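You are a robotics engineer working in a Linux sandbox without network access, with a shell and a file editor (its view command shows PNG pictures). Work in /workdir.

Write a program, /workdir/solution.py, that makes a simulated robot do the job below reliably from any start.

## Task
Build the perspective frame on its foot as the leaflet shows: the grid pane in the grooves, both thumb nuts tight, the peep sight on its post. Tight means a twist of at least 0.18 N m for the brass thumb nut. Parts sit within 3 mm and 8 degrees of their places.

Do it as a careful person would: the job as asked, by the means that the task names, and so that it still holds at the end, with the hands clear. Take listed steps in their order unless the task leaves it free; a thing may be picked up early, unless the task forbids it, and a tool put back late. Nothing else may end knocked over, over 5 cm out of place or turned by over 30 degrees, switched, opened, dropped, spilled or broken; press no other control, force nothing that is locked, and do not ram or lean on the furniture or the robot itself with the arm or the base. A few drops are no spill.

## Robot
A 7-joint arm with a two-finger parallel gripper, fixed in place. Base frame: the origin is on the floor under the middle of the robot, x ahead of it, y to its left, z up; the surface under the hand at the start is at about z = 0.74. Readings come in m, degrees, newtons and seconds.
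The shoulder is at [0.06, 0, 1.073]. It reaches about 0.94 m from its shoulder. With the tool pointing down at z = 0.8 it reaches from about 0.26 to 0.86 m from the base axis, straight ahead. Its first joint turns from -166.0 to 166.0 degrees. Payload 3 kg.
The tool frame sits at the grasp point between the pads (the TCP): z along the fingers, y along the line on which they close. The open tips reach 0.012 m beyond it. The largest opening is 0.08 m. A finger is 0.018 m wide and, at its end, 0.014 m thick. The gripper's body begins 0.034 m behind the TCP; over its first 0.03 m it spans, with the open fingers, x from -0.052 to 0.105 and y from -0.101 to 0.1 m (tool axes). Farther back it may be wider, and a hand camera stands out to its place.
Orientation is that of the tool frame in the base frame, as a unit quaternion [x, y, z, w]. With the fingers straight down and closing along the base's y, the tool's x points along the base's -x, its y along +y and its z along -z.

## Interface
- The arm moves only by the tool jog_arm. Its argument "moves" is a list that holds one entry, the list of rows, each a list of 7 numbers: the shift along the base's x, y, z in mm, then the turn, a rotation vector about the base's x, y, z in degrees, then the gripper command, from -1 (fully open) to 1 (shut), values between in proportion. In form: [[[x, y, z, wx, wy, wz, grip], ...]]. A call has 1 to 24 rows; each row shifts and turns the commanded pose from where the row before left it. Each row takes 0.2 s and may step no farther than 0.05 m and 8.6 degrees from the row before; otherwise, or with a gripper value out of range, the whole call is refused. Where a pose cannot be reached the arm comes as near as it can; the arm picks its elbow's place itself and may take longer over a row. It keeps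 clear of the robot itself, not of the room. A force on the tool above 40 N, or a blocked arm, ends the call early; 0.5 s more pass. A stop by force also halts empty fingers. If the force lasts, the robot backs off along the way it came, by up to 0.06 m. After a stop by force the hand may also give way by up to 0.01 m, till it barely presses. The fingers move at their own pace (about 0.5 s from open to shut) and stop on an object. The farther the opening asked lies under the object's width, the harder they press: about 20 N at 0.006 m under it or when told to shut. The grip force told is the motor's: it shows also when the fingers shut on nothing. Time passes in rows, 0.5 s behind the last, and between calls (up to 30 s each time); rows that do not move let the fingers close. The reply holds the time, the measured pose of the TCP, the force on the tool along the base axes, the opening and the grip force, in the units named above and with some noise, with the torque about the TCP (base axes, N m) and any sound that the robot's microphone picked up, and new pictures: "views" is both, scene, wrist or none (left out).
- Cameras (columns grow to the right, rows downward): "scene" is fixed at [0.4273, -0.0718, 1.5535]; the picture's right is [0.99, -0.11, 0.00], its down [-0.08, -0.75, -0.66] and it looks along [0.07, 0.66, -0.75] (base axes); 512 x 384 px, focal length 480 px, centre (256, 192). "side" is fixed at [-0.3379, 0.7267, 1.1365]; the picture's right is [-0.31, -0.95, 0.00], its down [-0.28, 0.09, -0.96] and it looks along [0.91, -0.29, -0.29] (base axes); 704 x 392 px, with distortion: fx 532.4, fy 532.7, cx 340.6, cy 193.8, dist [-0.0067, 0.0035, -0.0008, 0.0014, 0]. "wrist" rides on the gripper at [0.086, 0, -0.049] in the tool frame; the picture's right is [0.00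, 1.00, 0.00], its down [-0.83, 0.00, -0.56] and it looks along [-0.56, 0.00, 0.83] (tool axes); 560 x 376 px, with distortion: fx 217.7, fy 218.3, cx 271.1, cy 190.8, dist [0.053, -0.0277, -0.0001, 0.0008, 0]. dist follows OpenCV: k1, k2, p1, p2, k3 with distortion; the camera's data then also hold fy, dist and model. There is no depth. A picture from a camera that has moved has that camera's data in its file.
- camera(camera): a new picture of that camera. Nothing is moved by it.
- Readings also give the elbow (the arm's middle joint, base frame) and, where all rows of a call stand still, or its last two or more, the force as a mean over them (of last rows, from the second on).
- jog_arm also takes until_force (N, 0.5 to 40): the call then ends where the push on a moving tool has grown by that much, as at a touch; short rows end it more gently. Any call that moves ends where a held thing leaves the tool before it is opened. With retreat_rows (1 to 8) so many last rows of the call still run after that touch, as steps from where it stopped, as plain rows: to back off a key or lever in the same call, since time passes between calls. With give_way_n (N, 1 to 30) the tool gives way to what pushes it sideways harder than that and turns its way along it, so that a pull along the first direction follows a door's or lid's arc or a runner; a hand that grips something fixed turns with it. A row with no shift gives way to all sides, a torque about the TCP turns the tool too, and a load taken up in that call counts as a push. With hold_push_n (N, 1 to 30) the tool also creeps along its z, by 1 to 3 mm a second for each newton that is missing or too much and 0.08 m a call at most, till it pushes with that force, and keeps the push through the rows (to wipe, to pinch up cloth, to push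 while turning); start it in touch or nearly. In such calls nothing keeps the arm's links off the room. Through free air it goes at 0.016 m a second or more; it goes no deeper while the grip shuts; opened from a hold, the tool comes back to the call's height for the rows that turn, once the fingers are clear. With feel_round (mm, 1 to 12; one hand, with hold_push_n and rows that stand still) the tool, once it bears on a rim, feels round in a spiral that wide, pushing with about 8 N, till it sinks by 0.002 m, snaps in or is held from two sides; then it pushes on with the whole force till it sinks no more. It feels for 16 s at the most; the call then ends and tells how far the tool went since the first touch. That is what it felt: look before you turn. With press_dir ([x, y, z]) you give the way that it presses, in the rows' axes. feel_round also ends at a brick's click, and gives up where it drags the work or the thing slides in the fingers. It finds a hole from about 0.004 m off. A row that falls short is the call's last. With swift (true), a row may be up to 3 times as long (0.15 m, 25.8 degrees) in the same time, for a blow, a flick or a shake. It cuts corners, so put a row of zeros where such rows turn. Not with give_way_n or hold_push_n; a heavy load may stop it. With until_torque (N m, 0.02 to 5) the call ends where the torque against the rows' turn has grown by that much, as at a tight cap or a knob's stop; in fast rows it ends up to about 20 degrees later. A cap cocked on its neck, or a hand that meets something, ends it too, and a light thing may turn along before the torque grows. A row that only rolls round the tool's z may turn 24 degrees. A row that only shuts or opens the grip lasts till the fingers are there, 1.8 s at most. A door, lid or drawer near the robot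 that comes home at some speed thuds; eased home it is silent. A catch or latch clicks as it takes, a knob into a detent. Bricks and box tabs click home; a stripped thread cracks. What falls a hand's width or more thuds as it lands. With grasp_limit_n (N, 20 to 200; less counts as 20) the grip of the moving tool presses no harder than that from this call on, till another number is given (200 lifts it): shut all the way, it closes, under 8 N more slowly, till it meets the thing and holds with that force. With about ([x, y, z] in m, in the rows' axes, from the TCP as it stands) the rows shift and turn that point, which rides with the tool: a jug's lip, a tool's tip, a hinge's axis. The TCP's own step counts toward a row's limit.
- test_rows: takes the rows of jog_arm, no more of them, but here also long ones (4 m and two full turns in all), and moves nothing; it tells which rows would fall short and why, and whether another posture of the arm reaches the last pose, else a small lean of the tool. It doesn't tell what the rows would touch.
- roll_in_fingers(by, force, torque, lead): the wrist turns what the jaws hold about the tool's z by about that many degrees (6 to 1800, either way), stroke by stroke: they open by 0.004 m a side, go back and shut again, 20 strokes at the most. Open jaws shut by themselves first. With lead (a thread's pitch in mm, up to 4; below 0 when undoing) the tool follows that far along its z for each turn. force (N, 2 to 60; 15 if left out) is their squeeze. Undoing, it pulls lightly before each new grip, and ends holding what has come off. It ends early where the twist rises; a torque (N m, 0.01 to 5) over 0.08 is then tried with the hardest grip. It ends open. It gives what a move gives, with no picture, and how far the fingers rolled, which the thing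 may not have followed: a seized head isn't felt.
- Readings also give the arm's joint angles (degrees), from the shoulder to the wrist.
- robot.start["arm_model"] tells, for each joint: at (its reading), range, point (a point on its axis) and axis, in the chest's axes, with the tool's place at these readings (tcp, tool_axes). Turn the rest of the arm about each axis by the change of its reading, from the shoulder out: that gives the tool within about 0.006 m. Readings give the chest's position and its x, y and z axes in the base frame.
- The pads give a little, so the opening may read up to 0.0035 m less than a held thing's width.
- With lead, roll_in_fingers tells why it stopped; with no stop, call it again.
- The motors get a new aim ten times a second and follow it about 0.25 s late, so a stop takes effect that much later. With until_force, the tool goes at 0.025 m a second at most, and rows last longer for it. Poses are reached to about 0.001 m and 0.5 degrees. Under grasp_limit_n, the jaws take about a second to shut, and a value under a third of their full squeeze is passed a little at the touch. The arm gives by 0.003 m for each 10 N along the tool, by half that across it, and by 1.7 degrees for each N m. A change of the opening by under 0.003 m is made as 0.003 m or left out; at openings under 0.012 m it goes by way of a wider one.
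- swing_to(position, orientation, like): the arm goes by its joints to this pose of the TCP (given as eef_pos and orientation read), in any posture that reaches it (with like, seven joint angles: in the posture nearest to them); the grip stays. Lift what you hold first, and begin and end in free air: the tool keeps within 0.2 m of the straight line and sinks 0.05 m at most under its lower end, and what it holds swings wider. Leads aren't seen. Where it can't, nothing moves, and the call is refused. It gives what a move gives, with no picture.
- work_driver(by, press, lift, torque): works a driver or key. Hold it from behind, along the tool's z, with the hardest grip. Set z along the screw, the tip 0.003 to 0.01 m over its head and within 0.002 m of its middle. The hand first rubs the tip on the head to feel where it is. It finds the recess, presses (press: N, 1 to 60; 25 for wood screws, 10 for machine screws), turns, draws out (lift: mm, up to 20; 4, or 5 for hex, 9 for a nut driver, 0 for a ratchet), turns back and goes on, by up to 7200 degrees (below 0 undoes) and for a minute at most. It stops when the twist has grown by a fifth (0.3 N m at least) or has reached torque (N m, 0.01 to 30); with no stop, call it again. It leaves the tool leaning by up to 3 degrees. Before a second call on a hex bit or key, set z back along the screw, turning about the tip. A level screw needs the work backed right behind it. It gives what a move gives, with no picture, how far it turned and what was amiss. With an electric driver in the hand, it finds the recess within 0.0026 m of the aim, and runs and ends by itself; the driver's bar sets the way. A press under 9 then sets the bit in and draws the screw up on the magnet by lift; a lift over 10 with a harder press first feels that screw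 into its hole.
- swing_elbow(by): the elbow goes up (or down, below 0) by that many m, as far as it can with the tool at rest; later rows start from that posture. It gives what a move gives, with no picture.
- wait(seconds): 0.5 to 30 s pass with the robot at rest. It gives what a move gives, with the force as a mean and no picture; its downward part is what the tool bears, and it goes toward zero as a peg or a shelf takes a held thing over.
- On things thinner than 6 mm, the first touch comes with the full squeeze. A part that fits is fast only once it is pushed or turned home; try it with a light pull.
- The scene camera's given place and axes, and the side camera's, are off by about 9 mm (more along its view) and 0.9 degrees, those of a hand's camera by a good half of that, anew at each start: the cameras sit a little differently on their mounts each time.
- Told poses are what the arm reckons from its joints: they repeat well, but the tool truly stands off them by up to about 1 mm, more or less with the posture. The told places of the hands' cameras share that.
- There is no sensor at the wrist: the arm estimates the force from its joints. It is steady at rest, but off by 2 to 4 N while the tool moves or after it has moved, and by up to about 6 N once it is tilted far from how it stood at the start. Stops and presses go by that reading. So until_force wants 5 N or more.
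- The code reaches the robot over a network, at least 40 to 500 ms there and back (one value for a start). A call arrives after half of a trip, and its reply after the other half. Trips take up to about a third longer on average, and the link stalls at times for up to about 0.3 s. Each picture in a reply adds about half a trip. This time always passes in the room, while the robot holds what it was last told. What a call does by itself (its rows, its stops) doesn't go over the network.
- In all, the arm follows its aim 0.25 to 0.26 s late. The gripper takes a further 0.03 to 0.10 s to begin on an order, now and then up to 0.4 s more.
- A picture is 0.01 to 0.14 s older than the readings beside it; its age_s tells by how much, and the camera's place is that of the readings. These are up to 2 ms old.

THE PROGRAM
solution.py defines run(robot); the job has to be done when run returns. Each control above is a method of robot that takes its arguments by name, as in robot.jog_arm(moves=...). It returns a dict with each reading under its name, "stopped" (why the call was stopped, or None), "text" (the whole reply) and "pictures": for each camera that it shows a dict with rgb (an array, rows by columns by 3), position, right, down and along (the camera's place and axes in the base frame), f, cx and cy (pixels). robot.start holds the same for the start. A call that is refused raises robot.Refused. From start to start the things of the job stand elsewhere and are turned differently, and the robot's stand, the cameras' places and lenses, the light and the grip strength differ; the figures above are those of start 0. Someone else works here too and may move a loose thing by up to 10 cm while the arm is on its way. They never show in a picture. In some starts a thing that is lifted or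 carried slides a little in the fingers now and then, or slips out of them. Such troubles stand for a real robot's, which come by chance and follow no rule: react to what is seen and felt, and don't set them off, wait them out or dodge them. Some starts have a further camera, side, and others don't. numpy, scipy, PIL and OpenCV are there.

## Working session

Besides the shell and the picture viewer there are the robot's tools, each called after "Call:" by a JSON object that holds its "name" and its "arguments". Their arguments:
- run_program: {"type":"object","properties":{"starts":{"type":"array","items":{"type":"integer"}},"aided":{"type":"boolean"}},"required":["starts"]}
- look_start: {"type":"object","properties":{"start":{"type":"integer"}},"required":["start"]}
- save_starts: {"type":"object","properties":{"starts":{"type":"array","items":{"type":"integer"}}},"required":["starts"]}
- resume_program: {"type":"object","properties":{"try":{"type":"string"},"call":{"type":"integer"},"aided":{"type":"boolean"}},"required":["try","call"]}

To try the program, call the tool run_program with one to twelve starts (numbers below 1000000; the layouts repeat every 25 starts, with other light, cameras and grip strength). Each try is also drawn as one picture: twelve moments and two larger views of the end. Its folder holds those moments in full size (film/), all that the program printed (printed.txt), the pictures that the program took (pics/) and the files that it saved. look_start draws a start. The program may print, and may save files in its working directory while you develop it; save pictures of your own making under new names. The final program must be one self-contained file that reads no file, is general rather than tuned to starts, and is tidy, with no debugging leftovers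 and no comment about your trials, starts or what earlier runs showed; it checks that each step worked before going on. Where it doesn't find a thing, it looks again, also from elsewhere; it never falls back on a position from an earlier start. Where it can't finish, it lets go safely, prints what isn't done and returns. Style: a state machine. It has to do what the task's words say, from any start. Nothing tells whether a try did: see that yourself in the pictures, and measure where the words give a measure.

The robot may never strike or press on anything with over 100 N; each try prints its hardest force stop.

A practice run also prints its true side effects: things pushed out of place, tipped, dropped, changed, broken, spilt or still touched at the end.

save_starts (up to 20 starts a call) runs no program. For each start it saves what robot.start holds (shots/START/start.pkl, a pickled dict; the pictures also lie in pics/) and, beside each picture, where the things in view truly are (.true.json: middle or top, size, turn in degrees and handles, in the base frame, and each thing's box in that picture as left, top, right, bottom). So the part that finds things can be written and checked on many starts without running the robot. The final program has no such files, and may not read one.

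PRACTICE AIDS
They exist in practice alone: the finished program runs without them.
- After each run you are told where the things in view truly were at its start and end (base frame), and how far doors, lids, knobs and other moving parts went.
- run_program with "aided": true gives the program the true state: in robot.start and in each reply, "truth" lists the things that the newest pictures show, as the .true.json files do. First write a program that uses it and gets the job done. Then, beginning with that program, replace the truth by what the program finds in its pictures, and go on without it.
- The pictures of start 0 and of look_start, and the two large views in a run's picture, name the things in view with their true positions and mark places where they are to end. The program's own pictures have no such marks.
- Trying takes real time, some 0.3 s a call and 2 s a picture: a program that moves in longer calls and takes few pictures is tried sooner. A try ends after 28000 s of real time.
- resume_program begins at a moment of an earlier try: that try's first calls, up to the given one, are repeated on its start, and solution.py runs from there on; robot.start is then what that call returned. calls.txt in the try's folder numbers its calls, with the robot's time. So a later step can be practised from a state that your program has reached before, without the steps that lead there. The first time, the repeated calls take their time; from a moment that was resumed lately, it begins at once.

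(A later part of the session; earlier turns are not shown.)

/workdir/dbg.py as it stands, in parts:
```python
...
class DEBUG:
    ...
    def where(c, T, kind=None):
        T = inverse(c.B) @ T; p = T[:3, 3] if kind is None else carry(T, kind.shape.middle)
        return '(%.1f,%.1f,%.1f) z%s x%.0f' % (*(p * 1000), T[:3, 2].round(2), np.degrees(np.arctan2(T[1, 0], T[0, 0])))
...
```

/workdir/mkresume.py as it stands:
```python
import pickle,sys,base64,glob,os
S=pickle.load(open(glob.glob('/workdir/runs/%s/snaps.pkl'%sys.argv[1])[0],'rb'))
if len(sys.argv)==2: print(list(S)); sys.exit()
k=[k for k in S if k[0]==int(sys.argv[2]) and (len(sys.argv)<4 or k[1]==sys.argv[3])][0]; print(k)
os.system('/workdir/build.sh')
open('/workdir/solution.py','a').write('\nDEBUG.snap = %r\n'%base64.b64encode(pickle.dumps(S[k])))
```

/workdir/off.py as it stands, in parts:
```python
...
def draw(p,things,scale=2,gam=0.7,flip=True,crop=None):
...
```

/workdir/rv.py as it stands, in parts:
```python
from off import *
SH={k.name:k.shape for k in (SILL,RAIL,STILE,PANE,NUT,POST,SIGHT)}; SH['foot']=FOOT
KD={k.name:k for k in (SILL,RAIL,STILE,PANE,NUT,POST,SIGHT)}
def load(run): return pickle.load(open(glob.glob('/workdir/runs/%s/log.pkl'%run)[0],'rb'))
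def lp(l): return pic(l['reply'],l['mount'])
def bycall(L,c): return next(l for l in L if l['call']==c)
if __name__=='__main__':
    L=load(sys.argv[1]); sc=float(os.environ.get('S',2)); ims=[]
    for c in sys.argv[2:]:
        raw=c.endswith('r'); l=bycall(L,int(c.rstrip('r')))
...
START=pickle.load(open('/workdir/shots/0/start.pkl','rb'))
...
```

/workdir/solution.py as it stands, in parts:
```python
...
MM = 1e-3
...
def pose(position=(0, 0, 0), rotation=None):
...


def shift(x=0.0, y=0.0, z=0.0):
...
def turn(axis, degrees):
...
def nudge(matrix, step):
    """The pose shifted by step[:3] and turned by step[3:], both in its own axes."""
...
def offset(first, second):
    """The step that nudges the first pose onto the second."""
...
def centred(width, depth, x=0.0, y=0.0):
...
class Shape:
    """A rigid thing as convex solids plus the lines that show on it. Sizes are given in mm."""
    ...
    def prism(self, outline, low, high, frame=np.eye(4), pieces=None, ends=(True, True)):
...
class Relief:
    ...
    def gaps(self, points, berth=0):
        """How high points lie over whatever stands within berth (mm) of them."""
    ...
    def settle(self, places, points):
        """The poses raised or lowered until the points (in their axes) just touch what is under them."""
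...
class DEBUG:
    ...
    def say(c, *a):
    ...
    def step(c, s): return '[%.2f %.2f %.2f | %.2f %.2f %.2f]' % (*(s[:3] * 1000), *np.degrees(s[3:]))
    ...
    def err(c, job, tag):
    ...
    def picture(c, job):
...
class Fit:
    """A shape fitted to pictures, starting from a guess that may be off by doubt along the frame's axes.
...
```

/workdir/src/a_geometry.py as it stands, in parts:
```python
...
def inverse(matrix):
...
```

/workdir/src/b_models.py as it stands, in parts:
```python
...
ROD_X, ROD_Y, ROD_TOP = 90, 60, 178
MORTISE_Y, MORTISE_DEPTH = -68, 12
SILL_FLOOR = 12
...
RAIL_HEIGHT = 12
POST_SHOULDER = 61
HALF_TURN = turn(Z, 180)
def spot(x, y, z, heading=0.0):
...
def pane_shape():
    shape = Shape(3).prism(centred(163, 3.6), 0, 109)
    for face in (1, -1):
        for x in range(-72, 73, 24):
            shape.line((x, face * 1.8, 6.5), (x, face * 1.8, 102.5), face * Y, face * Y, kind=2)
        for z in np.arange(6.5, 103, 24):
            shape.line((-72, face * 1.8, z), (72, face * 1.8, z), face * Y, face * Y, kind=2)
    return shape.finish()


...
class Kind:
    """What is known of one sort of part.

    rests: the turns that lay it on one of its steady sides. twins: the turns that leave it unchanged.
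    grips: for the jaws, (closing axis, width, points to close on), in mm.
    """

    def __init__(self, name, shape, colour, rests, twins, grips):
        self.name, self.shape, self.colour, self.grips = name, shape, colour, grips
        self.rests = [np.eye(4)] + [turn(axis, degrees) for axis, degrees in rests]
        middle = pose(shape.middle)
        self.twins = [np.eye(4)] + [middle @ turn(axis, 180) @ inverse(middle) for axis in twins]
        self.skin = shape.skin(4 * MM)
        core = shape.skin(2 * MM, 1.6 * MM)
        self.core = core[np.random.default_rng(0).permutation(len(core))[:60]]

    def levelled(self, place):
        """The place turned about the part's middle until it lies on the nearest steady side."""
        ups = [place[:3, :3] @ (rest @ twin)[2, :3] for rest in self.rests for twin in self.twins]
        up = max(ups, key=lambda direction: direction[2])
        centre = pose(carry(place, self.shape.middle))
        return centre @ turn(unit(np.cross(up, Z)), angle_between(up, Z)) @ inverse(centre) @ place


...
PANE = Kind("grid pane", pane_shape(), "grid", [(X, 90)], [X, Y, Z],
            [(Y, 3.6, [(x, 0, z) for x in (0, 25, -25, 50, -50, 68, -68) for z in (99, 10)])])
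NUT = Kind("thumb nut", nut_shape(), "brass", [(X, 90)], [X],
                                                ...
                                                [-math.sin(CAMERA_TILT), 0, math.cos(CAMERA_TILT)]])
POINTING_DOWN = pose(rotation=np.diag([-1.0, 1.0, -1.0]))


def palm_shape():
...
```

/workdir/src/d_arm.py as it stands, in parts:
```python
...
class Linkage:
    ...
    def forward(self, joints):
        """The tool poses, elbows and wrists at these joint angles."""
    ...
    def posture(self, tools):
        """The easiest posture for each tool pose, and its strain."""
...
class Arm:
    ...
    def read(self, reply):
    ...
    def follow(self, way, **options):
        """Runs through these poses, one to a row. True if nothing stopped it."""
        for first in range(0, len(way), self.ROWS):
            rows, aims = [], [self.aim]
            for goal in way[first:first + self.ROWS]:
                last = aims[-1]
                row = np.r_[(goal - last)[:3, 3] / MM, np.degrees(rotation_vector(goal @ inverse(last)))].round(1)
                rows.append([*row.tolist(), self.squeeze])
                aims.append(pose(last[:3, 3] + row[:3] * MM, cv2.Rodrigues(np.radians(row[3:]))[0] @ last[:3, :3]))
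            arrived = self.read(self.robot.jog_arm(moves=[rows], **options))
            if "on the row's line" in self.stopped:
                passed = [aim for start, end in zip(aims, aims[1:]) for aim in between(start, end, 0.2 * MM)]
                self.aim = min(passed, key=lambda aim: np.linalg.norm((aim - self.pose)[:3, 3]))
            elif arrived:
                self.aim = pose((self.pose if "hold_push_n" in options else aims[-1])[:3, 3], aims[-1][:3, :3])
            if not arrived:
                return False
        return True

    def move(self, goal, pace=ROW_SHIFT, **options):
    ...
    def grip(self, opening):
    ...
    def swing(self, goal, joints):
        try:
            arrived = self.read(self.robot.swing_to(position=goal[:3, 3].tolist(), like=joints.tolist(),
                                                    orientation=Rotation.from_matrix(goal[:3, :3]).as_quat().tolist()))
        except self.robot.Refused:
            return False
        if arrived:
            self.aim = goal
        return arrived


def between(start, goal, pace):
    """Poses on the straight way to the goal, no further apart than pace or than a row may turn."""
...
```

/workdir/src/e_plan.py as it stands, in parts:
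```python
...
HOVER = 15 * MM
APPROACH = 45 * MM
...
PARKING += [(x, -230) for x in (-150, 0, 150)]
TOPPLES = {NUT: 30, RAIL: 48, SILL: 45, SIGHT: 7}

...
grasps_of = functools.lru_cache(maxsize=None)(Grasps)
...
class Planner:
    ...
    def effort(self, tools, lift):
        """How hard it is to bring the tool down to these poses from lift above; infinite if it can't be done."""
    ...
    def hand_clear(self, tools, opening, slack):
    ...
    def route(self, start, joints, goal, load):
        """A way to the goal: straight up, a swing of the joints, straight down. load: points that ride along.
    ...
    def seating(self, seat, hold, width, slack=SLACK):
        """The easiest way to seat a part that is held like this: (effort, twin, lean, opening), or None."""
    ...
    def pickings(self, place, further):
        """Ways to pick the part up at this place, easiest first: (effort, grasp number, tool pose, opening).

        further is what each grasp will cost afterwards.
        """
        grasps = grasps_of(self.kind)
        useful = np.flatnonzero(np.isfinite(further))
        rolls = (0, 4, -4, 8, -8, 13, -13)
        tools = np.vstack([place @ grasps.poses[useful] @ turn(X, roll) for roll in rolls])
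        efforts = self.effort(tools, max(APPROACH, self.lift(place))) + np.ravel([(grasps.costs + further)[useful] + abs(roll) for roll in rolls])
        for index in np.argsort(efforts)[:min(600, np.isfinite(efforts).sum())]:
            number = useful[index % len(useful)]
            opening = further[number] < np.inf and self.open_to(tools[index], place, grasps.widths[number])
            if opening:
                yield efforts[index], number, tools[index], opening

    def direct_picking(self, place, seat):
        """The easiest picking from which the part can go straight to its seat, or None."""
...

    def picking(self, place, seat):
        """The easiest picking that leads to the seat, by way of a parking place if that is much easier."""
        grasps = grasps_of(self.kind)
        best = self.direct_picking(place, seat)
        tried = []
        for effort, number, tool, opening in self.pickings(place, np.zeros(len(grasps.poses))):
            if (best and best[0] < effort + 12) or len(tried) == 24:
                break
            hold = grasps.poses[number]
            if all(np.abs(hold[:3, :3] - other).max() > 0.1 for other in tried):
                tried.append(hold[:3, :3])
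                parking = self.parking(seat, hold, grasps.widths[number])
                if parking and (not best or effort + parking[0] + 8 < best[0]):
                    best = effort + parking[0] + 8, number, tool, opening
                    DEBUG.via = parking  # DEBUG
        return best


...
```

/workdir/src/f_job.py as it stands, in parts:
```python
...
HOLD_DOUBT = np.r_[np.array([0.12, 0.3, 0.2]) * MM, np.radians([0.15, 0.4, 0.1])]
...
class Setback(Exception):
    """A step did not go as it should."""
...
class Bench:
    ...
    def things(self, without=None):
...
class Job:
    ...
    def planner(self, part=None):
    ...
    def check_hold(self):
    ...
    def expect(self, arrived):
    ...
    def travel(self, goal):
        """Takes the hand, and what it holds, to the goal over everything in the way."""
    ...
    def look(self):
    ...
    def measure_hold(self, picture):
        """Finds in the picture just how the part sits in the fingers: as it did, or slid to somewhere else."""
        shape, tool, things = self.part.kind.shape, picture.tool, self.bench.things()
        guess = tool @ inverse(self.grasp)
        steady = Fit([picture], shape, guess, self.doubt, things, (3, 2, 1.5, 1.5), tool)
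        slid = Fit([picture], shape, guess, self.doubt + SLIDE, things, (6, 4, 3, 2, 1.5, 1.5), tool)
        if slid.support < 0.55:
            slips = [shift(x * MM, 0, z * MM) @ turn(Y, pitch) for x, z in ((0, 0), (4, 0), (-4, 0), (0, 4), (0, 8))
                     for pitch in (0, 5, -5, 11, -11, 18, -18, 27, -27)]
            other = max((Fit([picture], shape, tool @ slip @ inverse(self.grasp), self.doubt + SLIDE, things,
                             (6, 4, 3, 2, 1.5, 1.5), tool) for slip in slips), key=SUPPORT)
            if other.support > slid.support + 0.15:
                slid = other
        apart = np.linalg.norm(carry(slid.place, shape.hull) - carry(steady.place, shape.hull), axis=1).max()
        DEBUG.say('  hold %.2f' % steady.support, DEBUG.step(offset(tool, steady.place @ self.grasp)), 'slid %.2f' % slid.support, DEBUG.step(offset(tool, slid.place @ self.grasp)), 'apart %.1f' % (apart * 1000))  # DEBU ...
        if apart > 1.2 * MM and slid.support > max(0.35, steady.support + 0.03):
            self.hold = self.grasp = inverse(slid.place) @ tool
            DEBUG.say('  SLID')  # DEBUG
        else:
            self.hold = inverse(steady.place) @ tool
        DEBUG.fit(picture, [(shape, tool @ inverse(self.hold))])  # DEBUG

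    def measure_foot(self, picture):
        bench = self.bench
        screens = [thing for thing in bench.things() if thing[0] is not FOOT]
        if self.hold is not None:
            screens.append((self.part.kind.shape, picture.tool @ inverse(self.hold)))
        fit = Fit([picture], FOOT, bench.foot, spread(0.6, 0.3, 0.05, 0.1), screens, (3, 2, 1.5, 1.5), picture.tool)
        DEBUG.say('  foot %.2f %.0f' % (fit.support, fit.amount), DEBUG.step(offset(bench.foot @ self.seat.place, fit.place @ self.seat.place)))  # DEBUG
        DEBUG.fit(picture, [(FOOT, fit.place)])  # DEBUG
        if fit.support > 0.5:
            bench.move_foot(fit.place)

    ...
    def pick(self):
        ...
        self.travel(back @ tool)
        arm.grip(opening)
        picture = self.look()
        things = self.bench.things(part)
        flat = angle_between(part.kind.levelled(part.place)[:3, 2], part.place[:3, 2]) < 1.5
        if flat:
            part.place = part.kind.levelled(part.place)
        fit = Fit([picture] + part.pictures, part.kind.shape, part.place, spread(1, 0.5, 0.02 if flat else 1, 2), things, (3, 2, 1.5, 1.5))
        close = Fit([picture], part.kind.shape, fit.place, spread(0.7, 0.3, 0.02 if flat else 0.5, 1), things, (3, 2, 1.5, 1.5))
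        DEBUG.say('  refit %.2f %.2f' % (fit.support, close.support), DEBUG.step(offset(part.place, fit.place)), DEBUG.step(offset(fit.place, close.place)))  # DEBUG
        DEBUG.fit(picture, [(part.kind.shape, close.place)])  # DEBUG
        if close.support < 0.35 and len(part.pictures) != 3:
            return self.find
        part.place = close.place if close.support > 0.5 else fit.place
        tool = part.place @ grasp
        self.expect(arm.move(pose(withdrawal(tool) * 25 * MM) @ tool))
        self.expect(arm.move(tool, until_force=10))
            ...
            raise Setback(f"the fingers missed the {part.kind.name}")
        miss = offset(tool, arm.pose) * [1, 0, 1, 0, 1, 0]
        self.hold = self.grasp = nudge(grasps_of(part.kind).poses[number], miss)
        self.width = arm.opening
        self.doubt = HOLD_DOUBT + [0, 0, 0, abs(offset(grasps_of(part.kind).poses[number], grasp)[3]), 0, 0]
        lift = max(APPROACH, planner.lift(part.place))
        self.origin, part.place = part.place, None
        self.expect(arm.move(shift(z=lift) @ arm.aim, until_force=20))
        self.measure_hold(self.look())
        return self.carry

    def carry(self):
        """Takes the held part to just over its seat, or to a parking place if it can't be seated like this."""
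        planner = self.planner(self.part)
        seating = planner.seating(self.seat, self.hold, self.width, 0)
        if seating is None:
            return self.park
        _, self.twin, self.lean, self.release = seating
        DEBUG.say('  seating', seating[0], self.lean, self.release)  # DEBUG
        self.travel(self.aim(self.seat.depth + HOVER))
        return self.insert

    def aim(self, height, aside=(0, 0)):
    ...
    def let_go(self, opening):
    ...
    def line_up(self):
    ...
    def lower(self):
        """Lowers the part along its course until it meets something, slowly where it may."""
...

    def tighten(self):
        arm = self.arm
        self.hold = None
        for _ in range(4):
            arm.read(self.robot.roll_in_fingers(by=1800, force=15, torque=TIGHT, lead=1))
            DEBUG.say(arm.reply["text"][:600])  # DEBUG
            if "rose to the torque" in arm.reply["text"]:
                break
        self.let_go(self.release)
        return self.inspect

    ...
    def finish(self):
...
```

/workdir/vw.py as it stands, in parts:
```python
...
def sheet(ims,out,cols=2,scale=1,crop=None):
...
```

View /workdir/v/a.png

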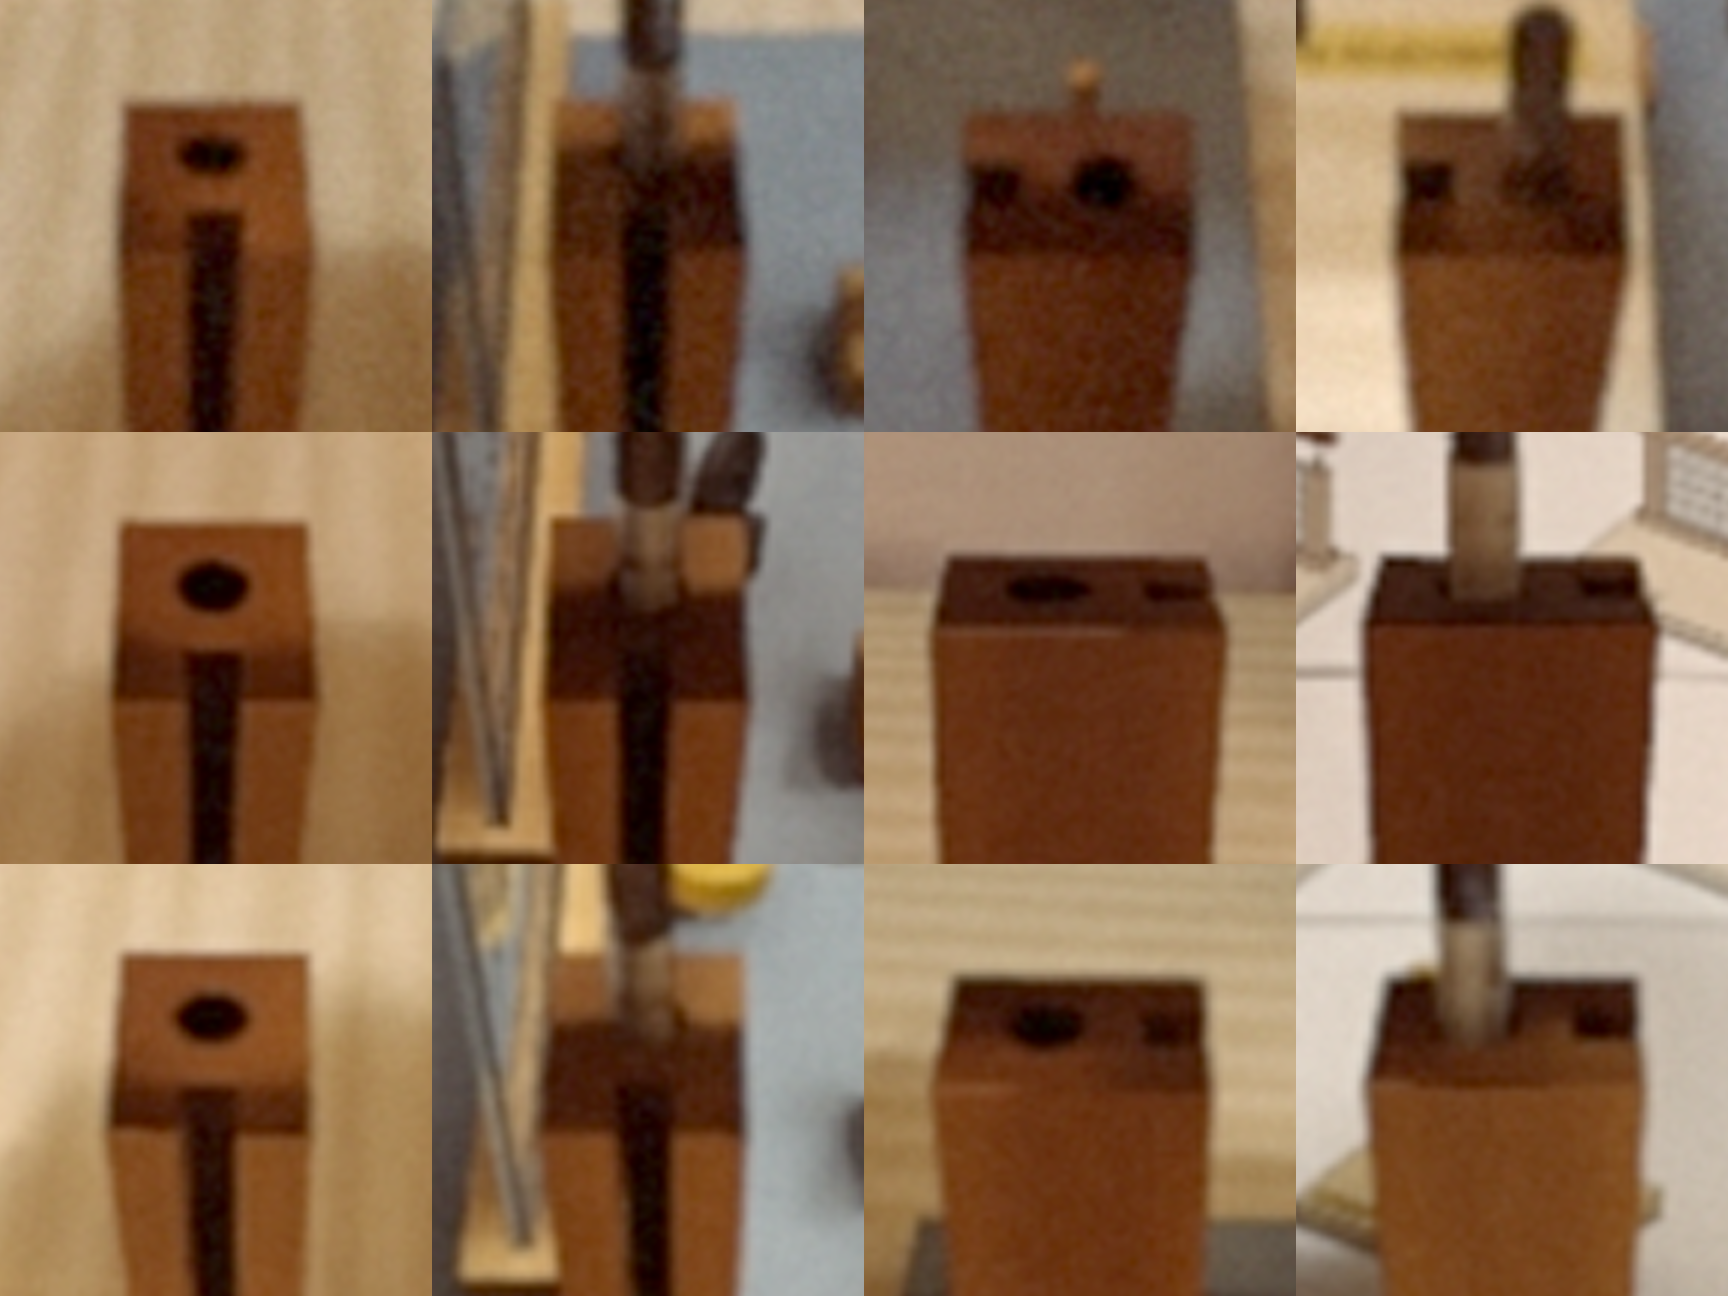

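```bash
cd /workdir && ls runs/016_start19; tail -12 runs/016_start19/calls.txt | cut -c1-420; tail -22 runs/016_start19/debug.txt | grep "^   \." | cut -c1-200; grep -h -i "refus" runs/01[3-6]*/calls.txt | cut -c1-300 | head
```

```text
calls.txt
debug.txt
film
film.png
log.pkl
pics
printed.txt
snaps.pkl
solution.py
94 183.2 s jog_arm
95 183.9 s jog_arm
96 187.5 s swing_to
97 188.2 s jog_arm
98 190.7 s swing_to
99 191.8 s jog_arm
100 192.6 s jog_arm
101 193.4 s jog_arm
102 195.0 s jog_arm
103 195.9 s jog_arm
104 198.3 s jog_arm
105 199.0 s jog_arm
   .100 t193 [190.3  87.1 160.1] F [-0.   0.6  2.2] T [-0.11 -0.14 -0.  ] op 21.8 0 q [ 35  59   1  53  -8  63 -97]  
   .101 t193 [189.9  87.2 141.1] F [0.2 0.1 0.6] T [-0.12  0.01  0.06] op 21.8 0 q [ 35  60   1  53  -8  61 -97]  
   .102 t195 [190.   89.  114.9] F [-0.6  0.3  1.7] T [-0.2  -0.04  0.07] op 21.8 0 q [ 34  63   1  52  -9  60 -96]  
   .103 t196 [190.2  87.4 115.6] F [-1.3 -3.   0.3] T [-0.57 -0.14 -0.31] op 3.7 41 q [ 35  63   1  52  -9  61 -96]  
   .104 t198 [189.9  89.  160.3] F [ 1.2 -0.9 -0. ] T [0.01 0.11 0.08] op 3.7 41 q [ 34  59   1  53  -9  63 -97]  
   .105 t199 [189.9  89.  160.2] F [ 1.1 -0.8  0.2] T [-0.    0.11  0.08] op 3.7 42 q [ 34  59   1  53  -9  63 -97]  
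```

```bash
cd /workdir && cat > snapload.py <<'E'
from rv import *
def job_at(run,call,state=None,start=None):
    S=pickle.load(open('/workdir/runs/%s/snaps.pkl'%run,'rb')); k=[k for k in S if k[0]==call and state in (None,k[1])][0]; s=S[k]
    st=dict(START)
    robot=types.SimpleNamespace(start=st,Refused=KeyError)
    DEBUG.verbose=False
    job=Job(robot); vars(job).update(s['fields']); b=job.bench
    b.board,b.foot=s['board'],s['foot']; DEBUG.B=b.board
    for p,(T,k) in zip(b.parts,s['parts']): p.place,p.seat=T,None if k is None else job.seats[k]
    job.seat=None if s['seat'] is None else job.seats[s['seat']]; job.part=None if s['part'] is None else b.parts[s['part']]
    job.arm.aim=job.arm.pose=s['aim']; job.arm.joints=job.arm.linkage.posture(s['aim'])[0][0]
    return job
E
python - <<'E'
from snapload import *
j=job_at('016_start19',105,'carry')
print(j.arm.linkage.shoulder, j.arm.joints)
_,j.twin,j.lean,j.release=j.planner(j.part).seating(j.seat,j.hold,j.width,0)
g=j.aim(j.seat.depth+HOVER); load=carry(inverse(j.hold),PANE.skin)
top,over,q=j.planner().route(j.arm.aim,j.arm.joints,g,load)
for T in (j.arm.aim,top,over,g): print(DEBUG.where(T),j.arm.linkage.posture(T))
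E
python -c "
import pickle
for n in (0,19,6): 
    s=pickle.load(open('/workdir/shots/%d/start.pkl'%n,'rb')); print(s['chest position'],s['arm_model']['point'][0])"
```

```text
[0.06 0.   1.07] [ 35.05  59.44   0.    52.19  -7.45  63.26 -97.45]
(189.9,89.5,160.6) z[ 0.13  0.07 -0.99] x0 (array([[ 35.05,  59.44,   0.  ,  52.19,  -7.45,  63.26, -97.45]]), array([0.39]))
(189.9,89.5,160.6) z[ 0.13  0.07 -0.99] x0 (array([[ 35.05,  59.44,   0.  ,  52.19,  -7.45,  63.26, -97.45]]), array([0.39]))
(48.1,29.8,392.9) z[-0.11 -0.01 -0.99] x-180 (array([[42.02, 38.38,  0.  , 53.45,  6.1 , 88.84, 86.89]]), array([0.21]))
(48.7,59.8,272.9) z[-0.11 -0.01 -0.99] x-180 (array([[42.24, 46.06,  0.  , 57.97,  6.27, 76.69, 85.79]]), array([0.]))
[-0.0001, 0.0001, 1.0728] [0.06, 0.0, 0.0]
[0.0, -0.0, 1.073] [0.06, 0.0, 0.0]
[0.0002, 0.0001, 1.0729] [0.06, 0.0, 0.0]
```

```bash
cd /workdir && python - <<'E'
import re
def sub(f,a,b,n=1):
    s=open(f).read(); assert s.count(a)>=1,(f,a); open(f,'w').write(s.replace(a,b) if n==0 else s.replace(a,b,n))
f='src/b_models.py'
sub(f,'MORTISE_Y, MORTISE_DEPTH = -68, 12','MORTISE_Y, MORTISE_DEPTH = -68, 14')
sub(f,'POST_SHOULDER = 61','POST_SHOULDER = 60.5\nPANE_SIZE = (163, 3.6, 109)')
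sub(f,'''    shape = Shape(3).prism(centred(163, 3.6), 0, 109)
''','''    shape = Shape(3).prism(centred(*PANE_SIZE[:2]), 0, PANE_SIZE[2])
''')
sub(f,'''    grips: for the jaws, (closing axis, width, points to close on), in mm.
    """

    def __init__(self, name, shape, colour, rests, twins, grips):
        self.name, self.shape, self.colour, self.grips = name, shape, colour, grips
''','''    grips: for the jaws, (closing axis, width, points to close on), in mm.
    close_up: the shape to look for from between the fingers, if that is another.
    """

    def __init__(self, name, shape, colour, rests, twins, grips, close_up=None):
        self.name, self.shape, self.colour, self.grips = name, shape, colour, grips
        self.close_up = close_up or shape
''')
sub(f,'''[(Y, 3.6, [(x, 0, z) for x in (0, 25, -25, 50, -50, 68, -68) for z in (99, 10)])])''','''[(Y, 3.6, [(x, 0, z) for x in (8, -8, 30, -30, 50, -50, 68, -68) for z in (99, 10)])],
            Shape(0.8).prism(centred(*PANE_SIZE[:2]), 0, PANE_SIZE[2]).finish())''')
sub(f,'''POINTING_DOWN = pose(rotation=np.diag([-1.0, 1.0, -1.0]))
''','''POINTING_DOWN = pose(rotation=np.diag([-1.0, 1.0, -1.0]))
PANE_HOLD = spot(8, 0, 99, 180) @ POINTING_DOWN
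''')
f='src/d_arm.py'
sub(f,'''        except self.robot.Refused:
            return False
''','''        except self.robot.Refused as refusal:
            DEBUG.say('  REFUSED', refusal)  # DEBUG
            steps = math.ceil(np.abs(joints - self.joints).max() / 3) + 2
            way = [self.aim, *self.linkage.forward(np.linspace(self.joints, joints, steps))[0][1:-1], goal]
            return self.follow([aim for start, end in zip(way, way[1:]) for aim in between(start, end, self.ROW_SHIFT)])
''')
sub(f,'''            rows, aims = [], [self.aim]
            for goal in way[first:first + self.ROWS]:
''','''            rows, aims = [], [self.aim]
            for goal in way[first:first + self.ROWS]:
''')
sub(f,'''        """Runs through these poses, one to a row. True if nothing stopped it."""
''','''        """Runs through these poses, as a rule one to a row. True if nothing stopped it."""
        way = [aim for start, end in zip([self.aim, *way], way) for aim in between(start, end, self.ROW_SHIFT)]
''')
sub(f,'''            way = [self.aim, *self.linkage.forward(np.linspace(self.joints, joints, steps))[0][1:-1], goal]
            return self.follow([aim for start, end in zip(way, way[1:]) for aim in between(start, end, self.ROW_SHIFT)])
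''','''            return self.follow([*self.linkage.forward(np.linspace(self.joints, joints, steps))[0][1:-1], goal])
''')
f='src/e_plan.py'
sub(f,'''        grasps = grasps_of(self.kind)
        best = self.direct_picking(place, seat)
''','''        grasps = grasps_of(self.kind)
        if self.kind is PANE:
            return next(self.pickings(place, np.zeros(len(grasps.poses))), None)
        best = self.direct_picking(place, seat)
''')
sub(f,'''    def picking(self, place, seat):''','''    def standing(self, hold):
        """The easiest place to stand the pane on its edge while the hand goes from this hold to the middle, or None."""
        places = np.array([self.bench.board @ spot(x, y, 0, heading) for x, y in STANDING for heading in (0, 180)])
        places = self.relief.settle(places, PANE.skin)
        edge = carry(places, np.outer(np.linspace(-100, 100, 50), X) * MM)
        level = np.maximum(np.abs(self.relief.gaps(edge, 8)), np.abs(self.relief.gaps(edge))).max(1) < 1 * MM
        efforts = self.effort(places @ hold, APPROACH) + self.effort(places @ PANE_HOLD, APPROACH)
        for index in np.argsort(efforts + np.linspace(0, 3, len(places)))[:np.isfinite(efforts).sum()]:
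            if level[index] and self.hand_clear(between(places[index] @ hold, places[index] @ PANE_HOLD, 0.02), 0.02, 5 * MM):
                return places[index]
        return None

    def picking(self, place, seat):''')
sub(f,'''TOPPLES =''','''STANDING = [(0, -35), (0, -10), (0, -128), (0, -190), (0, -230), (120, -230), (-120, -230)]
TOPPLES =''')
f='src/f_job.py'
sub(f,'''        shape, tool, things = self.part.kind.shape, picture.tool, self.bench.things()
''','''        shape, tool, things = self.part.kind.close_up, picture.tool, self.bench.things()
        if self.part.kind is PANE:
            return self.measure_pane(picture)
''')
sub(f,'''    def measure_foot(self, picture):''','''    def measure_pane(self, picture):
        tool = picture.tool
        fit = Fit([picture], PANE.close_up, tool @ inverse(self.grasp), self.doubt + np.r_[0.5 * MM, 0, 0, 0, 0.02, 0], [], (5, 4, 3, 2, 1.5, 1.5), tool)
        DEBUG.say('  pane %.2f' % fit.support, DEBUG.step(offset(tool, fit.place @ self.grasp)))  # DEBUG
        self.hold = inverse(fit.place) @ tool
        DEBUG.fit(picture, [(PANE.shape, fit.place)])  # DEBUG

    def measure_foot(self, picture):''')
sub(f,'''close = Fit([picture], part.kind.shape, fit.place,''','''close = Fit([picture], part.kind.close_up, fit.place,''')
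sub(f,'''        self.measure_hold(self.look())
        return self.carry
''','''        if part.kind is PANE:
            return self.regrip
        self.measure_hold(self.look())
        return self.carry

    def regrip(self):
        """Stands the pane on its edge and slides the loosened fingers to its middle, where the camera looks down one end."""
        arm = self.arm
        self.hold = min((twin @ self.hold for twin in PANE.twins), key=lambda hold: np.abs(hold - PANE_HOLD).sum())
        place = self.planner(self.part).standing(self.hold)
        if place is None:
            raise Setback("no place to stand the grid pane")
        DEBUG.say('  standing', DEBUG.where(place), DEBUG.where(place @ self.hold))  # DEBUG
        self.travel(shift(z=30 * MM) @ place @ self.hold)
        self.expect(arm.move(shift(z=10 * MM) @ place @ self.hold))
        arm.move(shift(z=-4 * MM) @ place @ self.hold, 2 * MM, until_force=6)
        self.check_hold()
        self.look()  # DEBUG
        arm.grip(13 * MM)
        self.expect(arm.move(place @ PANE_HOLD, 12 * MM))
        arm.grip(0)
        miss = offset(place @ PANE_HOLD, arm.pose) * [1, 0, 1, 0, 1, 0]
        self.hold = self.grasp = nudge(PANE_HOLD, miss)
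        self.width, self.doubt = PANE_SIZE[1] * MM, HOLD_DOUBT
        self.measure_hold(self.look())
        self.expect(arm.move(shift(z=30 * MM) @ arm.aim))
        self.measure_hold(self.look())
        self.grasp = self.hold
        return self.carry
''')
sub(f,'''        self.travel(self.aim(self.seat.depth + HOVER))
        return self.insert
''','''        self.travel(self.aim(self.seat.depth + HOVER))
        return self.slot if self.part.kind is PANE else self.insert
''')
sub(f,'''    def tighten(self):''','''    def slot(self):
        """Feeds the pane into one groove and then the other, each corner shaking across its groove as it sinks."""
        arm, seat = self.arm, self.seat

        def tipped(height, inward, raised, aside=0.0, askew=0.0):
            corner = spot(PANE_SIZE[0] / 2, 0, 0)
            tip = corner @ spot(-inward, aside, 0, askew) @ turn(Y, raised) @ inverse(corner)
            return self.aim(seat.depth + height * MM) @ inverse(self.hold) @ tip @ self.hold

        self.line_up()
        parts = np.linspace(0, 1, 24)
        shake = np.sin(parts * 8 * np.pi)
        self.expect(arm.move(tipped(4, 3, 2.5)))
        DEBUG.err(self, 'over')  # DEBUG
        self.expect(arm.follow([tipped(1.5 - 5.5 * part, 3, 2.5, 1.6 * side) for part, side in zip(parts, shake)]))
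        DEBUG.err(self, 'first')  # DEBUG
        self.measure_hold(self.look())
        self.expect(arm.move(tipped(-4, -1.2, 2.5), 1.5 * MM))
        DEBUG.err(self, 'pushed')  # DEBUG
        self.expect(arm.follow([tipped(-4, -1.2, 2 - 2 * part, 0, 0.8 * side) for part, side in zip(parts, shake)]))
        DEBUG.err(self, 'second')  # DEBUG
        self.measure_hold(self.look())
        corners = carry(arm.pose @ inverse(self.hold), np.outer([1, -1], X) * PANE_SIZE[0] / 2 * MM)
        heights = carry(inverse(self.bench.foot @ seat.place), corners)[:, 2] - seat.depth
        DEBUG.say('  corners', heights * 1000)  # DEBUG
        if heights.max() > -2 * MM:
            self.expect(arm.move(shift(z=HOVER + 4 * MM) @ arm.aim))
            raise Setback("the grid pane does not go into its grooves")
        self.lower()
        self.line_up()
        DEBUG.err(self, 'seated')  # DEBUG
        self.let_go(self.release)
        return self.inspect

    def tighten(self):''')
E
cat > res.sh <<'E'
#!/bin/bash
# res.sh RUN CALL [STATE] [stop-expr] : build a resume program
cd /workdir; python mkresume.py $1 $2 $3
[ -n "$4" ] && echo "DEBUG.stop = lambda job, state: $4" >> solution.py
E
chmod +x res.sh; python mkresume.py 016_start19; ./res.sh 016_start19 84 pick "state.__name__=='pick' and job.seat.kind is RAIL"
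```

```text
[(0, 'survey'), (18, 'choose'), (18, 'pick'), (27, 'carry'), (29, 'insert'), (39, 'inspect'), (40, 'choose'), (40, 'pick'), (50, 'carry'), (52, 'insert'), (60, 'inspect'), (61, 'choose'), (61, 'pick'), (71, 'carry'), (73, 'insert'), (83, 'inspect'), (84, 'choose'), (84, 'pick'), (89, 'find'), (97, 'pick'), (105, 'carry'), (105, 'recover')]
(84, 'pick')
```

Call:
{"name": "resume_program", "arguments": {"try": "016_start19", "call": 84, "aided": true}}

```text
start 19: the program ran to its end; ended at 251 s after 48 calls; force stops 0; side effects: none; picture: runs/017_start19/film.png
truly, at the start (base frame, m): lipped sill middle [0.414, 0.64, 0.761], turned 45.0 degrees; head rail middle [0.368, 0.686, 0.758], turned 45.0 degrees; grooved stile middle [0.285, 0.698, 0.807], turned -45.0 degrees; grooved stile middle [0.355, 0.769, 0.807], turned -45.0 degrees; grid pane middle [0.767, 0.414, 0.81], turned -45.0 degrees; sight post middle [0.675, 0.378, 0.791], turned -45.0 degrees; peep sight middle [0.506, 0.33, 0.774], turned -125.0 degrees; brass thumb nut middle [0.774, 0.349, 0.759], turned 40.0 degrees; brass thumb nut middle [0.721, 0.241, 0.759], turned 138.0 degrees
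truly, at the end (base frame, m): lipped sill middle [0.577, 0.562, 0.785], turned 135.0 degrees; head rail middle [0.368, 0.686, 0.758], turned 45.0 degrees; grooved stile middle [0.638, 0.5, 0.843], turned 135.0 degrees; grooved stile middle [0.515, 0.624, 0.843], turned -44.0 degrees; grid pane middle [0.577, 0.562, 0.842], turned -45.0 degrees; sight post middle [0.675, 0.378, 0.791], turned -45.0 degrees; peep sight middle [0.506, 0.33, 0.774], turned -125.0 degrees; brass thumb nut middle [0.774, 0.349, 0.759], turned 40.0 degrees; brass thumb nut middle [0.721, 0.241, 0.759], turned 138.0 degrees; frame foot middle [0.534, 0.52, 0.835], turned -45.0 degrees; frame parts board middle [0.534, 0.52, 0.757], turned -45.0 degrees; perspective frame leaflet middle [0.721, 0.707, 0.873], turned -45.0 degrees
```

```bash
cd /workdir && cut -c1-190 runs/017_start19/debug.txt | grep -v truth; cat runs/017_start19/printed.txt | tail -3
```

```text
   .0 t166 [514.7 623.3 932. ] F [0.9 0.  0. ] T [-0.14  0.15  0.12] op 32.6 0 q [53 41  2 83 -5 41 13]  
== pick the grid pane call 84
  picking 6.6 (171.8,91.1,115.9) z[ 0.26  0.07 -0.96] x-0 grasp [-68.  -0.  99.] 0.0036000000000000003 0.022
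   .85 t167 [-87.5  57.9 220.5] F [2.  0.8 0.4] T [-0.16  0.16  0.16] op 32.6 0 q [53 39  2 83 -5 44 13]  
   .86 t170 [171.8  87.9 229.9] F [-0.8  0.1  0.5] T [-0.1  -0.17 -0.  ] op 32.6 0 q [ 37  54   3  53 -18  69 -91]  
   .87 t171 [172.3  88.2 160.5] F [-0.6  0.6  2.9] T [-0.1   0.01 -0.02] op 32.6 0 q [ 36  58   2  56 -19  62 -89]  
   .88 t172 [172.3  88.2 160.5] F [-1.  -0.1  2. ] T [ 0.   -0.01 -0.02] op 21.8 0 q [ 36  58   2  56 -19  62 -89]  
   .89 t172 [172.3  88.2 160.5] F [-1.1 -0.1  2.1] T [-0.01 -0.02 -0.02] op 21.8 0 q [ 36  58   2  56 -19  62 -89]  
  refit 0.13 0.14 [-0.00 -0.24 -0.01 | 0.00 -0.00 0.21] [0.00 -0.10 -0.00 | 0.00 -0.00 -0.02]
== find the grid pane call 89
   .90 t174 [172.3  88.2 160.5] F [-1.1 -0.1  2.1] T [ 0.   -0.01 -0.02] op 79.6 0 q [ 36  58   2  56 -19  62 -89]  
   .91 t176 [215.8  80.5 168. ] F [2.1 1.1 0.3] T [-0.19  0.16  0.03] op 79.6 0 q [  33   54    1   61  -16   56 -118]  
   .92 t177 [215.8  80.5 168. ] F [2.  1.2 0.5] T [-0.21  0.15  0.02] op 79.6 0 q [  33   54    1   61  -16   56 -118]  
   .93 t181 [212.3  65.  234.1] F [ 1.6 -0.7  1. ] T [0.03 0.08 0.14] op 79.6 0 q [ 34  40  -1  79 -17  43  44]  
   .94 t183 [213.3  64.3 164.2] F [1.7 1.8 0.8] T [-0.21  0.14  0.11] op 79.6 0 q [ 34  46  -2  81 -18  36  46]  
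   .95 t184 [213.2  64.3 164.2] F [1.7 1.7 0.7] T [-0.2   0.14  0.12] op 79.6 0 q [ 34  46  -2  81 -18  36  46]  
   .96 t187 [261.5  60.4 164.2] F [0.1 1.1 0.3] T [-0.14 -0.14  0.15] op 79.6 0 q [ 25  50   0  70  23  49 -69]  
   .97 t188 [261.4  60.3 164.2] F [0.1 1.1 0.4] T [-0.15 -0.15  0.15] op 79.6 0 q [ 25  50   0  70  23  49 -69]  
  guess grid pane 0.60 (239.6,90.2,71.0) z[0. 0. 1.] x0
== pick the grid pane call 97
  picking 6.4 (171.6,90.2,115.5) z[ 0.38 -0.   -0.92] x-180 grasp [-68.   0.  99.] 0.0036000000000000003 0.022
   .98 t193 [170.1  80.2 191.2] F [-0.3  1.7 -0.5] T [-0.11 -0.16 -0.08] op 79.6 0 q [ 41  57  -3  54 -21  69  92]  
   .99 t194 [172.   89.9 160.8] F [ 1.1  0.8 -0.9] T [-0.12 -0.02 -0.09] op 79.6 0 q [ 41  63  -3  47 -21  70  92]  
   .100 t195 [171.9  89.9 160.6] F [ 1.3  1.  -0.3] T [-0.13 -0.01 -0.07] op 21.8 0 q [ 41  63  -3  47 -21  70  92]  
   .101 t196 [171.9  89.9 160.7] F [ 1.3  0.9 -0.2] T [-0.11 -0.01 -0.06] op 21.8 0 q [ 41  63  -3  47 -21  70  92]  
  refit 0.59 0.64 [0.01 -0.12 0.10 | 0.01 -0.00 -0.05] [-0.25 -0.34 -0.10 | 0.00 -0.00 -0.15]
   .102 t196 [172.1  90.1 140.7] F [0.6 1.6 1.6] T [-0.25  0.01 -0.05] op 21.8 0 q [ 41  64  -3  47 -21  68  93]  
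   .103 t198 [171.6  89.7 115.5] F [0.4 0.1 3.5] T [-0.11  0.11  0.04] op 21.8 0 q [ 41  67  -4  46 -21  66  94]  
   .104 t199 [171.7  89.7 115.6] F [0.6 0.1 3.2] T [-0.09  0.12  0.07] op 3.7 41 q [ 41  67  -4  46 -21  66  94]  
  opening 3.7
   .105 t201 [171.8  89.6 160.7] F [ 0.3  0.6 -1. ] T [-0.01 -0.02 -0.08] op 3.7 41 q [ 41  63  -4  47 -20  70  92]  
== regrip the grid pane call 105
  standing (0.0,-128.0,12.0) z[-0. -0.  1.] x-0 (67.7,-128.0,111.1) z[-0.38  0.   -0.92] x-0
   .106 t203 [168.   69.6 280. ] F [ 1.3  0.7 -1.2] T [-0.13  0.05 -0.06] op 3.7 41 q [ 42  50  -4  52 -20  77  90]  
   .107 t208 [  68.2 -127.8  391.3] F [0.4 1.3 0.1] T [-0.21 -0.11  0.14] op 3.7 41 q [  28    5    7  104   22   76 -107]  
   .108 t210 [  68.2 -128.   141.8] F [-0.3  1.1  0.4] T [-0.26 -0.28  0.23] op 3.7 41 q [  33   22    4  118   30   47 -120]  
   .109 t211 [  68.  -127.9  121.1] F [1.3 0.3 0.1] T [-0.18 -0.13  0.19] op 3.7 41 q [  33   25    4  118   30   45 -121]  
   .110 t213 [  68.  -128.   111.6] F [2.  1.3 2.3] T [-0.23 -0.04  0.22] op 3.7 41 q [  33   26    4  118   30   44 -122] stopped in row 7: the force on the tool changed by as much as was a
   .111 t214 [  68.  -128.   111.6] F [1.9 1.3 1.9] T [-0.23 -0.06  0.22] op 3.7 41 q [  33   26    4  118   30   44 -122]  
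   .112 t215 [  68.  -128.   111.6] F [2.  1.6 1.9] T [-0.23  0.03  0.24] op 12.6 0 q [  33   26    4  118   30   44 -122]  
   .113 t216 [   8.1 -128.   111.2] F [1.7 0.1 1.6] T [-0.    0.08 -0.06] op 12.6 0 q [ 53  24  -6 122   4  34 -90]  
   .114 t218 [   8.3 -127.9  111.3] F [2.  0.3 1.8] T [-0.02  0.13 -0.07] op 3.7 41 q [ 53  24  -6 122   4  34 -90]  
   .115 t218 [   8.2 -128.   111.3] F [2.  0.1 1.8] T [-0.01  0.09 -0.03] op 3.7 41 q [ 53  24  -6 122   4  34 -90]  
  pane 0.71 [-0.44 0.16 -0.15 | -0.02 -0.17 -0.02]
   .116 t219 [   8.1 -128.4  140.8] F [-0.6  1.9  0. ] T [-0.23 -0.24  0.1 ] op 3.7 41 q [ 53  20  -6 122   3  38 -90]  
   .117 t220 [   8.  -128.2  141. ] F [-1.   1.6 -0.3] T [-0.2  -0.32  0.11] op 3.7 41 q [ 53  20  -6 122   3  38 -90]  
  pane 0.66 [-0.46 0.13 -0.09 | 0.08 -0.11 0.01]
== carry the grid pane call 117
  seating 0.0001616551661832579 0 0.014
   .118 t225 [ -9.2  59.3 303.1] F [ 0.1  0.5 -1. ] T [-0.12 -0.13  0.09] op 3.7 41 q [48 46  0 55  1 80 93]  
   .119 t226 [ -9.3  59.9 273.2] F [ 1.1  0.4 -0.9] T [-0.11  0.01  0.09] op 3.7 41 q [48 46  0 59  1 75 93]  
== slot the grid pane call 119
   .120 t226 [ -9.3  59.7 272.8] F [ 0.6  0.8 -1. ] T [-0.13 -0.04  0.02] op 3.7 41 q [48 46  0 59  1 75 93]  
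  pane 0.65 [0.09 -0.06 -0.06 | -0.01 0.06 -0.06]
  foot 0.95 184 [0.34 -0.06 -0.06 | -0.00 0.00 -0.09]
   .121 t228 [ -9.8  59.9 265.1] F [0.5 2.3 0.8] T [-0.28 -0.    0.06] op 3.7 41 q [49 46 -1 60 -1 75 94]  
  over     [3.03 0.32 0.42 | 0.05 -2.27 0.28] h 117.4 (7.4) t 228 F [0.5 2.3 0.8] 
   .122 t233 [-10.6  60.  256.8] F [ 1.   0.6 -0.3] T [-0.16  0.01  0.04] op 3.7 41 q [50 46 -2 60 -1 74 94]  
  first    [2.79 0.49 0.50 | 0.08 -2.63 0.18] h 109.1 (-0.9) t 233 F [ 1.   0.6 -0.3] 
   .123 t234 [-10.6  60.  256.6] F [ 1.   0.6 -0.2] T [-0.15  0.01  0.04] op 3.7 41 q [50 46 -2 60 -1 74 94]  
  pane 0.66 [0.27 -0.05 -0.11 | -0.01 0.51 -0.09]
   .124 t235 [-13.9  60.  256.7] F [ 1.8 -0.1  0.6] T [-0.03  0.1   0.02] op 3.7 41 q [50 46 -1 60 -2 74 94]  
  pushed   [-1.52 0.25 0.39 | -0.08 -2.12 0.31] h 109.1 (-0.9) t 235 F [ 1.8 -0.1  0.6] 
   .125 t240 [ -9.7  59.7 252.9] F [ 0.9  0.6 -0.1] T [-0.14  0.01  0.05] op 3.7 41 q [49 46 -1 61  0 73 93]  
  second   [-1.18 -0.26 -0.01 | -0.12 0.09 -0.15] h 105.3 (-4.7) t 240 F [ 0.9  0.6 -0.1] 
   .126 t241 [ -9.8  59.6 253.5] F [1.2 1.5 0.2] T [-0.21  0.03 -0.02] op 3.7 41 q [49 46 -1 61  0 73 93]  
  pane 0.64 [0.27 -0.12 -0.01 | -0.01 0.43 -0.07]
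  corners [-4.35 -4.07]
   .127 t242 [ -8.8  59.6 243.3] F [0.2 0.5 2.4] T [-0.19 -0.11 -0.  ] op 3.7 41 q [48 46 -1 62  0 72 93]  
   .128 t247 [ -8.5  59.9 147.3] F [0.5 0.8 2.7] T [-0.16  0.12  0.07] op 3.7 41 q [48 52  0 67  0 62 93]  
  lowered  [-0.25 0.00 -0.02 | -0.06 0.16 -0.17] h -0.4 (-110.4) t 247 F [0.5 0.8 2.7] 
   .129 t248 [ -8.7  59.8 147.3] F [0.6 1.1 2.7] T [-0.16  0.13  0.06] op 3.7 41 q [48 52  0 67  0 62 93]  
  pane 0.41 [0.14 -0.10 -0.06 | -0.07 0.80 -0.01]
  foot 0.90 127 [-0.14 -0.08 -0.02 | 0.03 0.04 -0.02]
  seated   [-0.84 0.14 -0.07 | -0.03 0.49 -0.21] h -0.4 (-110.4) t 248 F [0.6 1.1 2.7] 
   .130 t249 [ -8.6  59.7 145.2] F [0.4 0.8 0.2] T [-0.19 -0.05  0.03] op 13.6 0 q [48 52  0 67  0 62 93]  
   .131 t250 [ -8.7  59.7 191.1] F [ 2.7  0.  -0.5] T [-0.13  0.18  0.  ] op 13.6 0 q [48 49 -1 66  0 66 93]  
== inspect the grid pane call 131
   .132 t251 [ -8.7  59.5 190.8] F [ 2.5  0.2 -1. ] T [-0.16  0.18  0.02] op 13.6 0 q [48 49 -1 65  0 66 93]  
  foot 0.95 181 [0.01 -0.12 0.09 | 0.01 0.01 -0.04]
  inspect 0.46 [0.57 0.20 -0.15 | 0.24 -0.33 -0.06]
== choose the grid pane call 132
== pick the head rail call 132
```

```bash
cd /workdir && python - <<'E'
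from rv import *
L=load('017_start19'); ims=[]
for c in (89,115,117,120,123,126,129,132):
    l=bycall(L,c); p=lp(l)
    for f in (0,1):
        im=draw(p,[(PANE.shape,T) for n,T in l['fits'] if n=='grid pane' and f],3)
        ims.append(im[:, 865-55:865+55] if f else im[:,865-55:865+55])
sheet(ims,'v/a.png',16)
E
```

```text
(no output)
```

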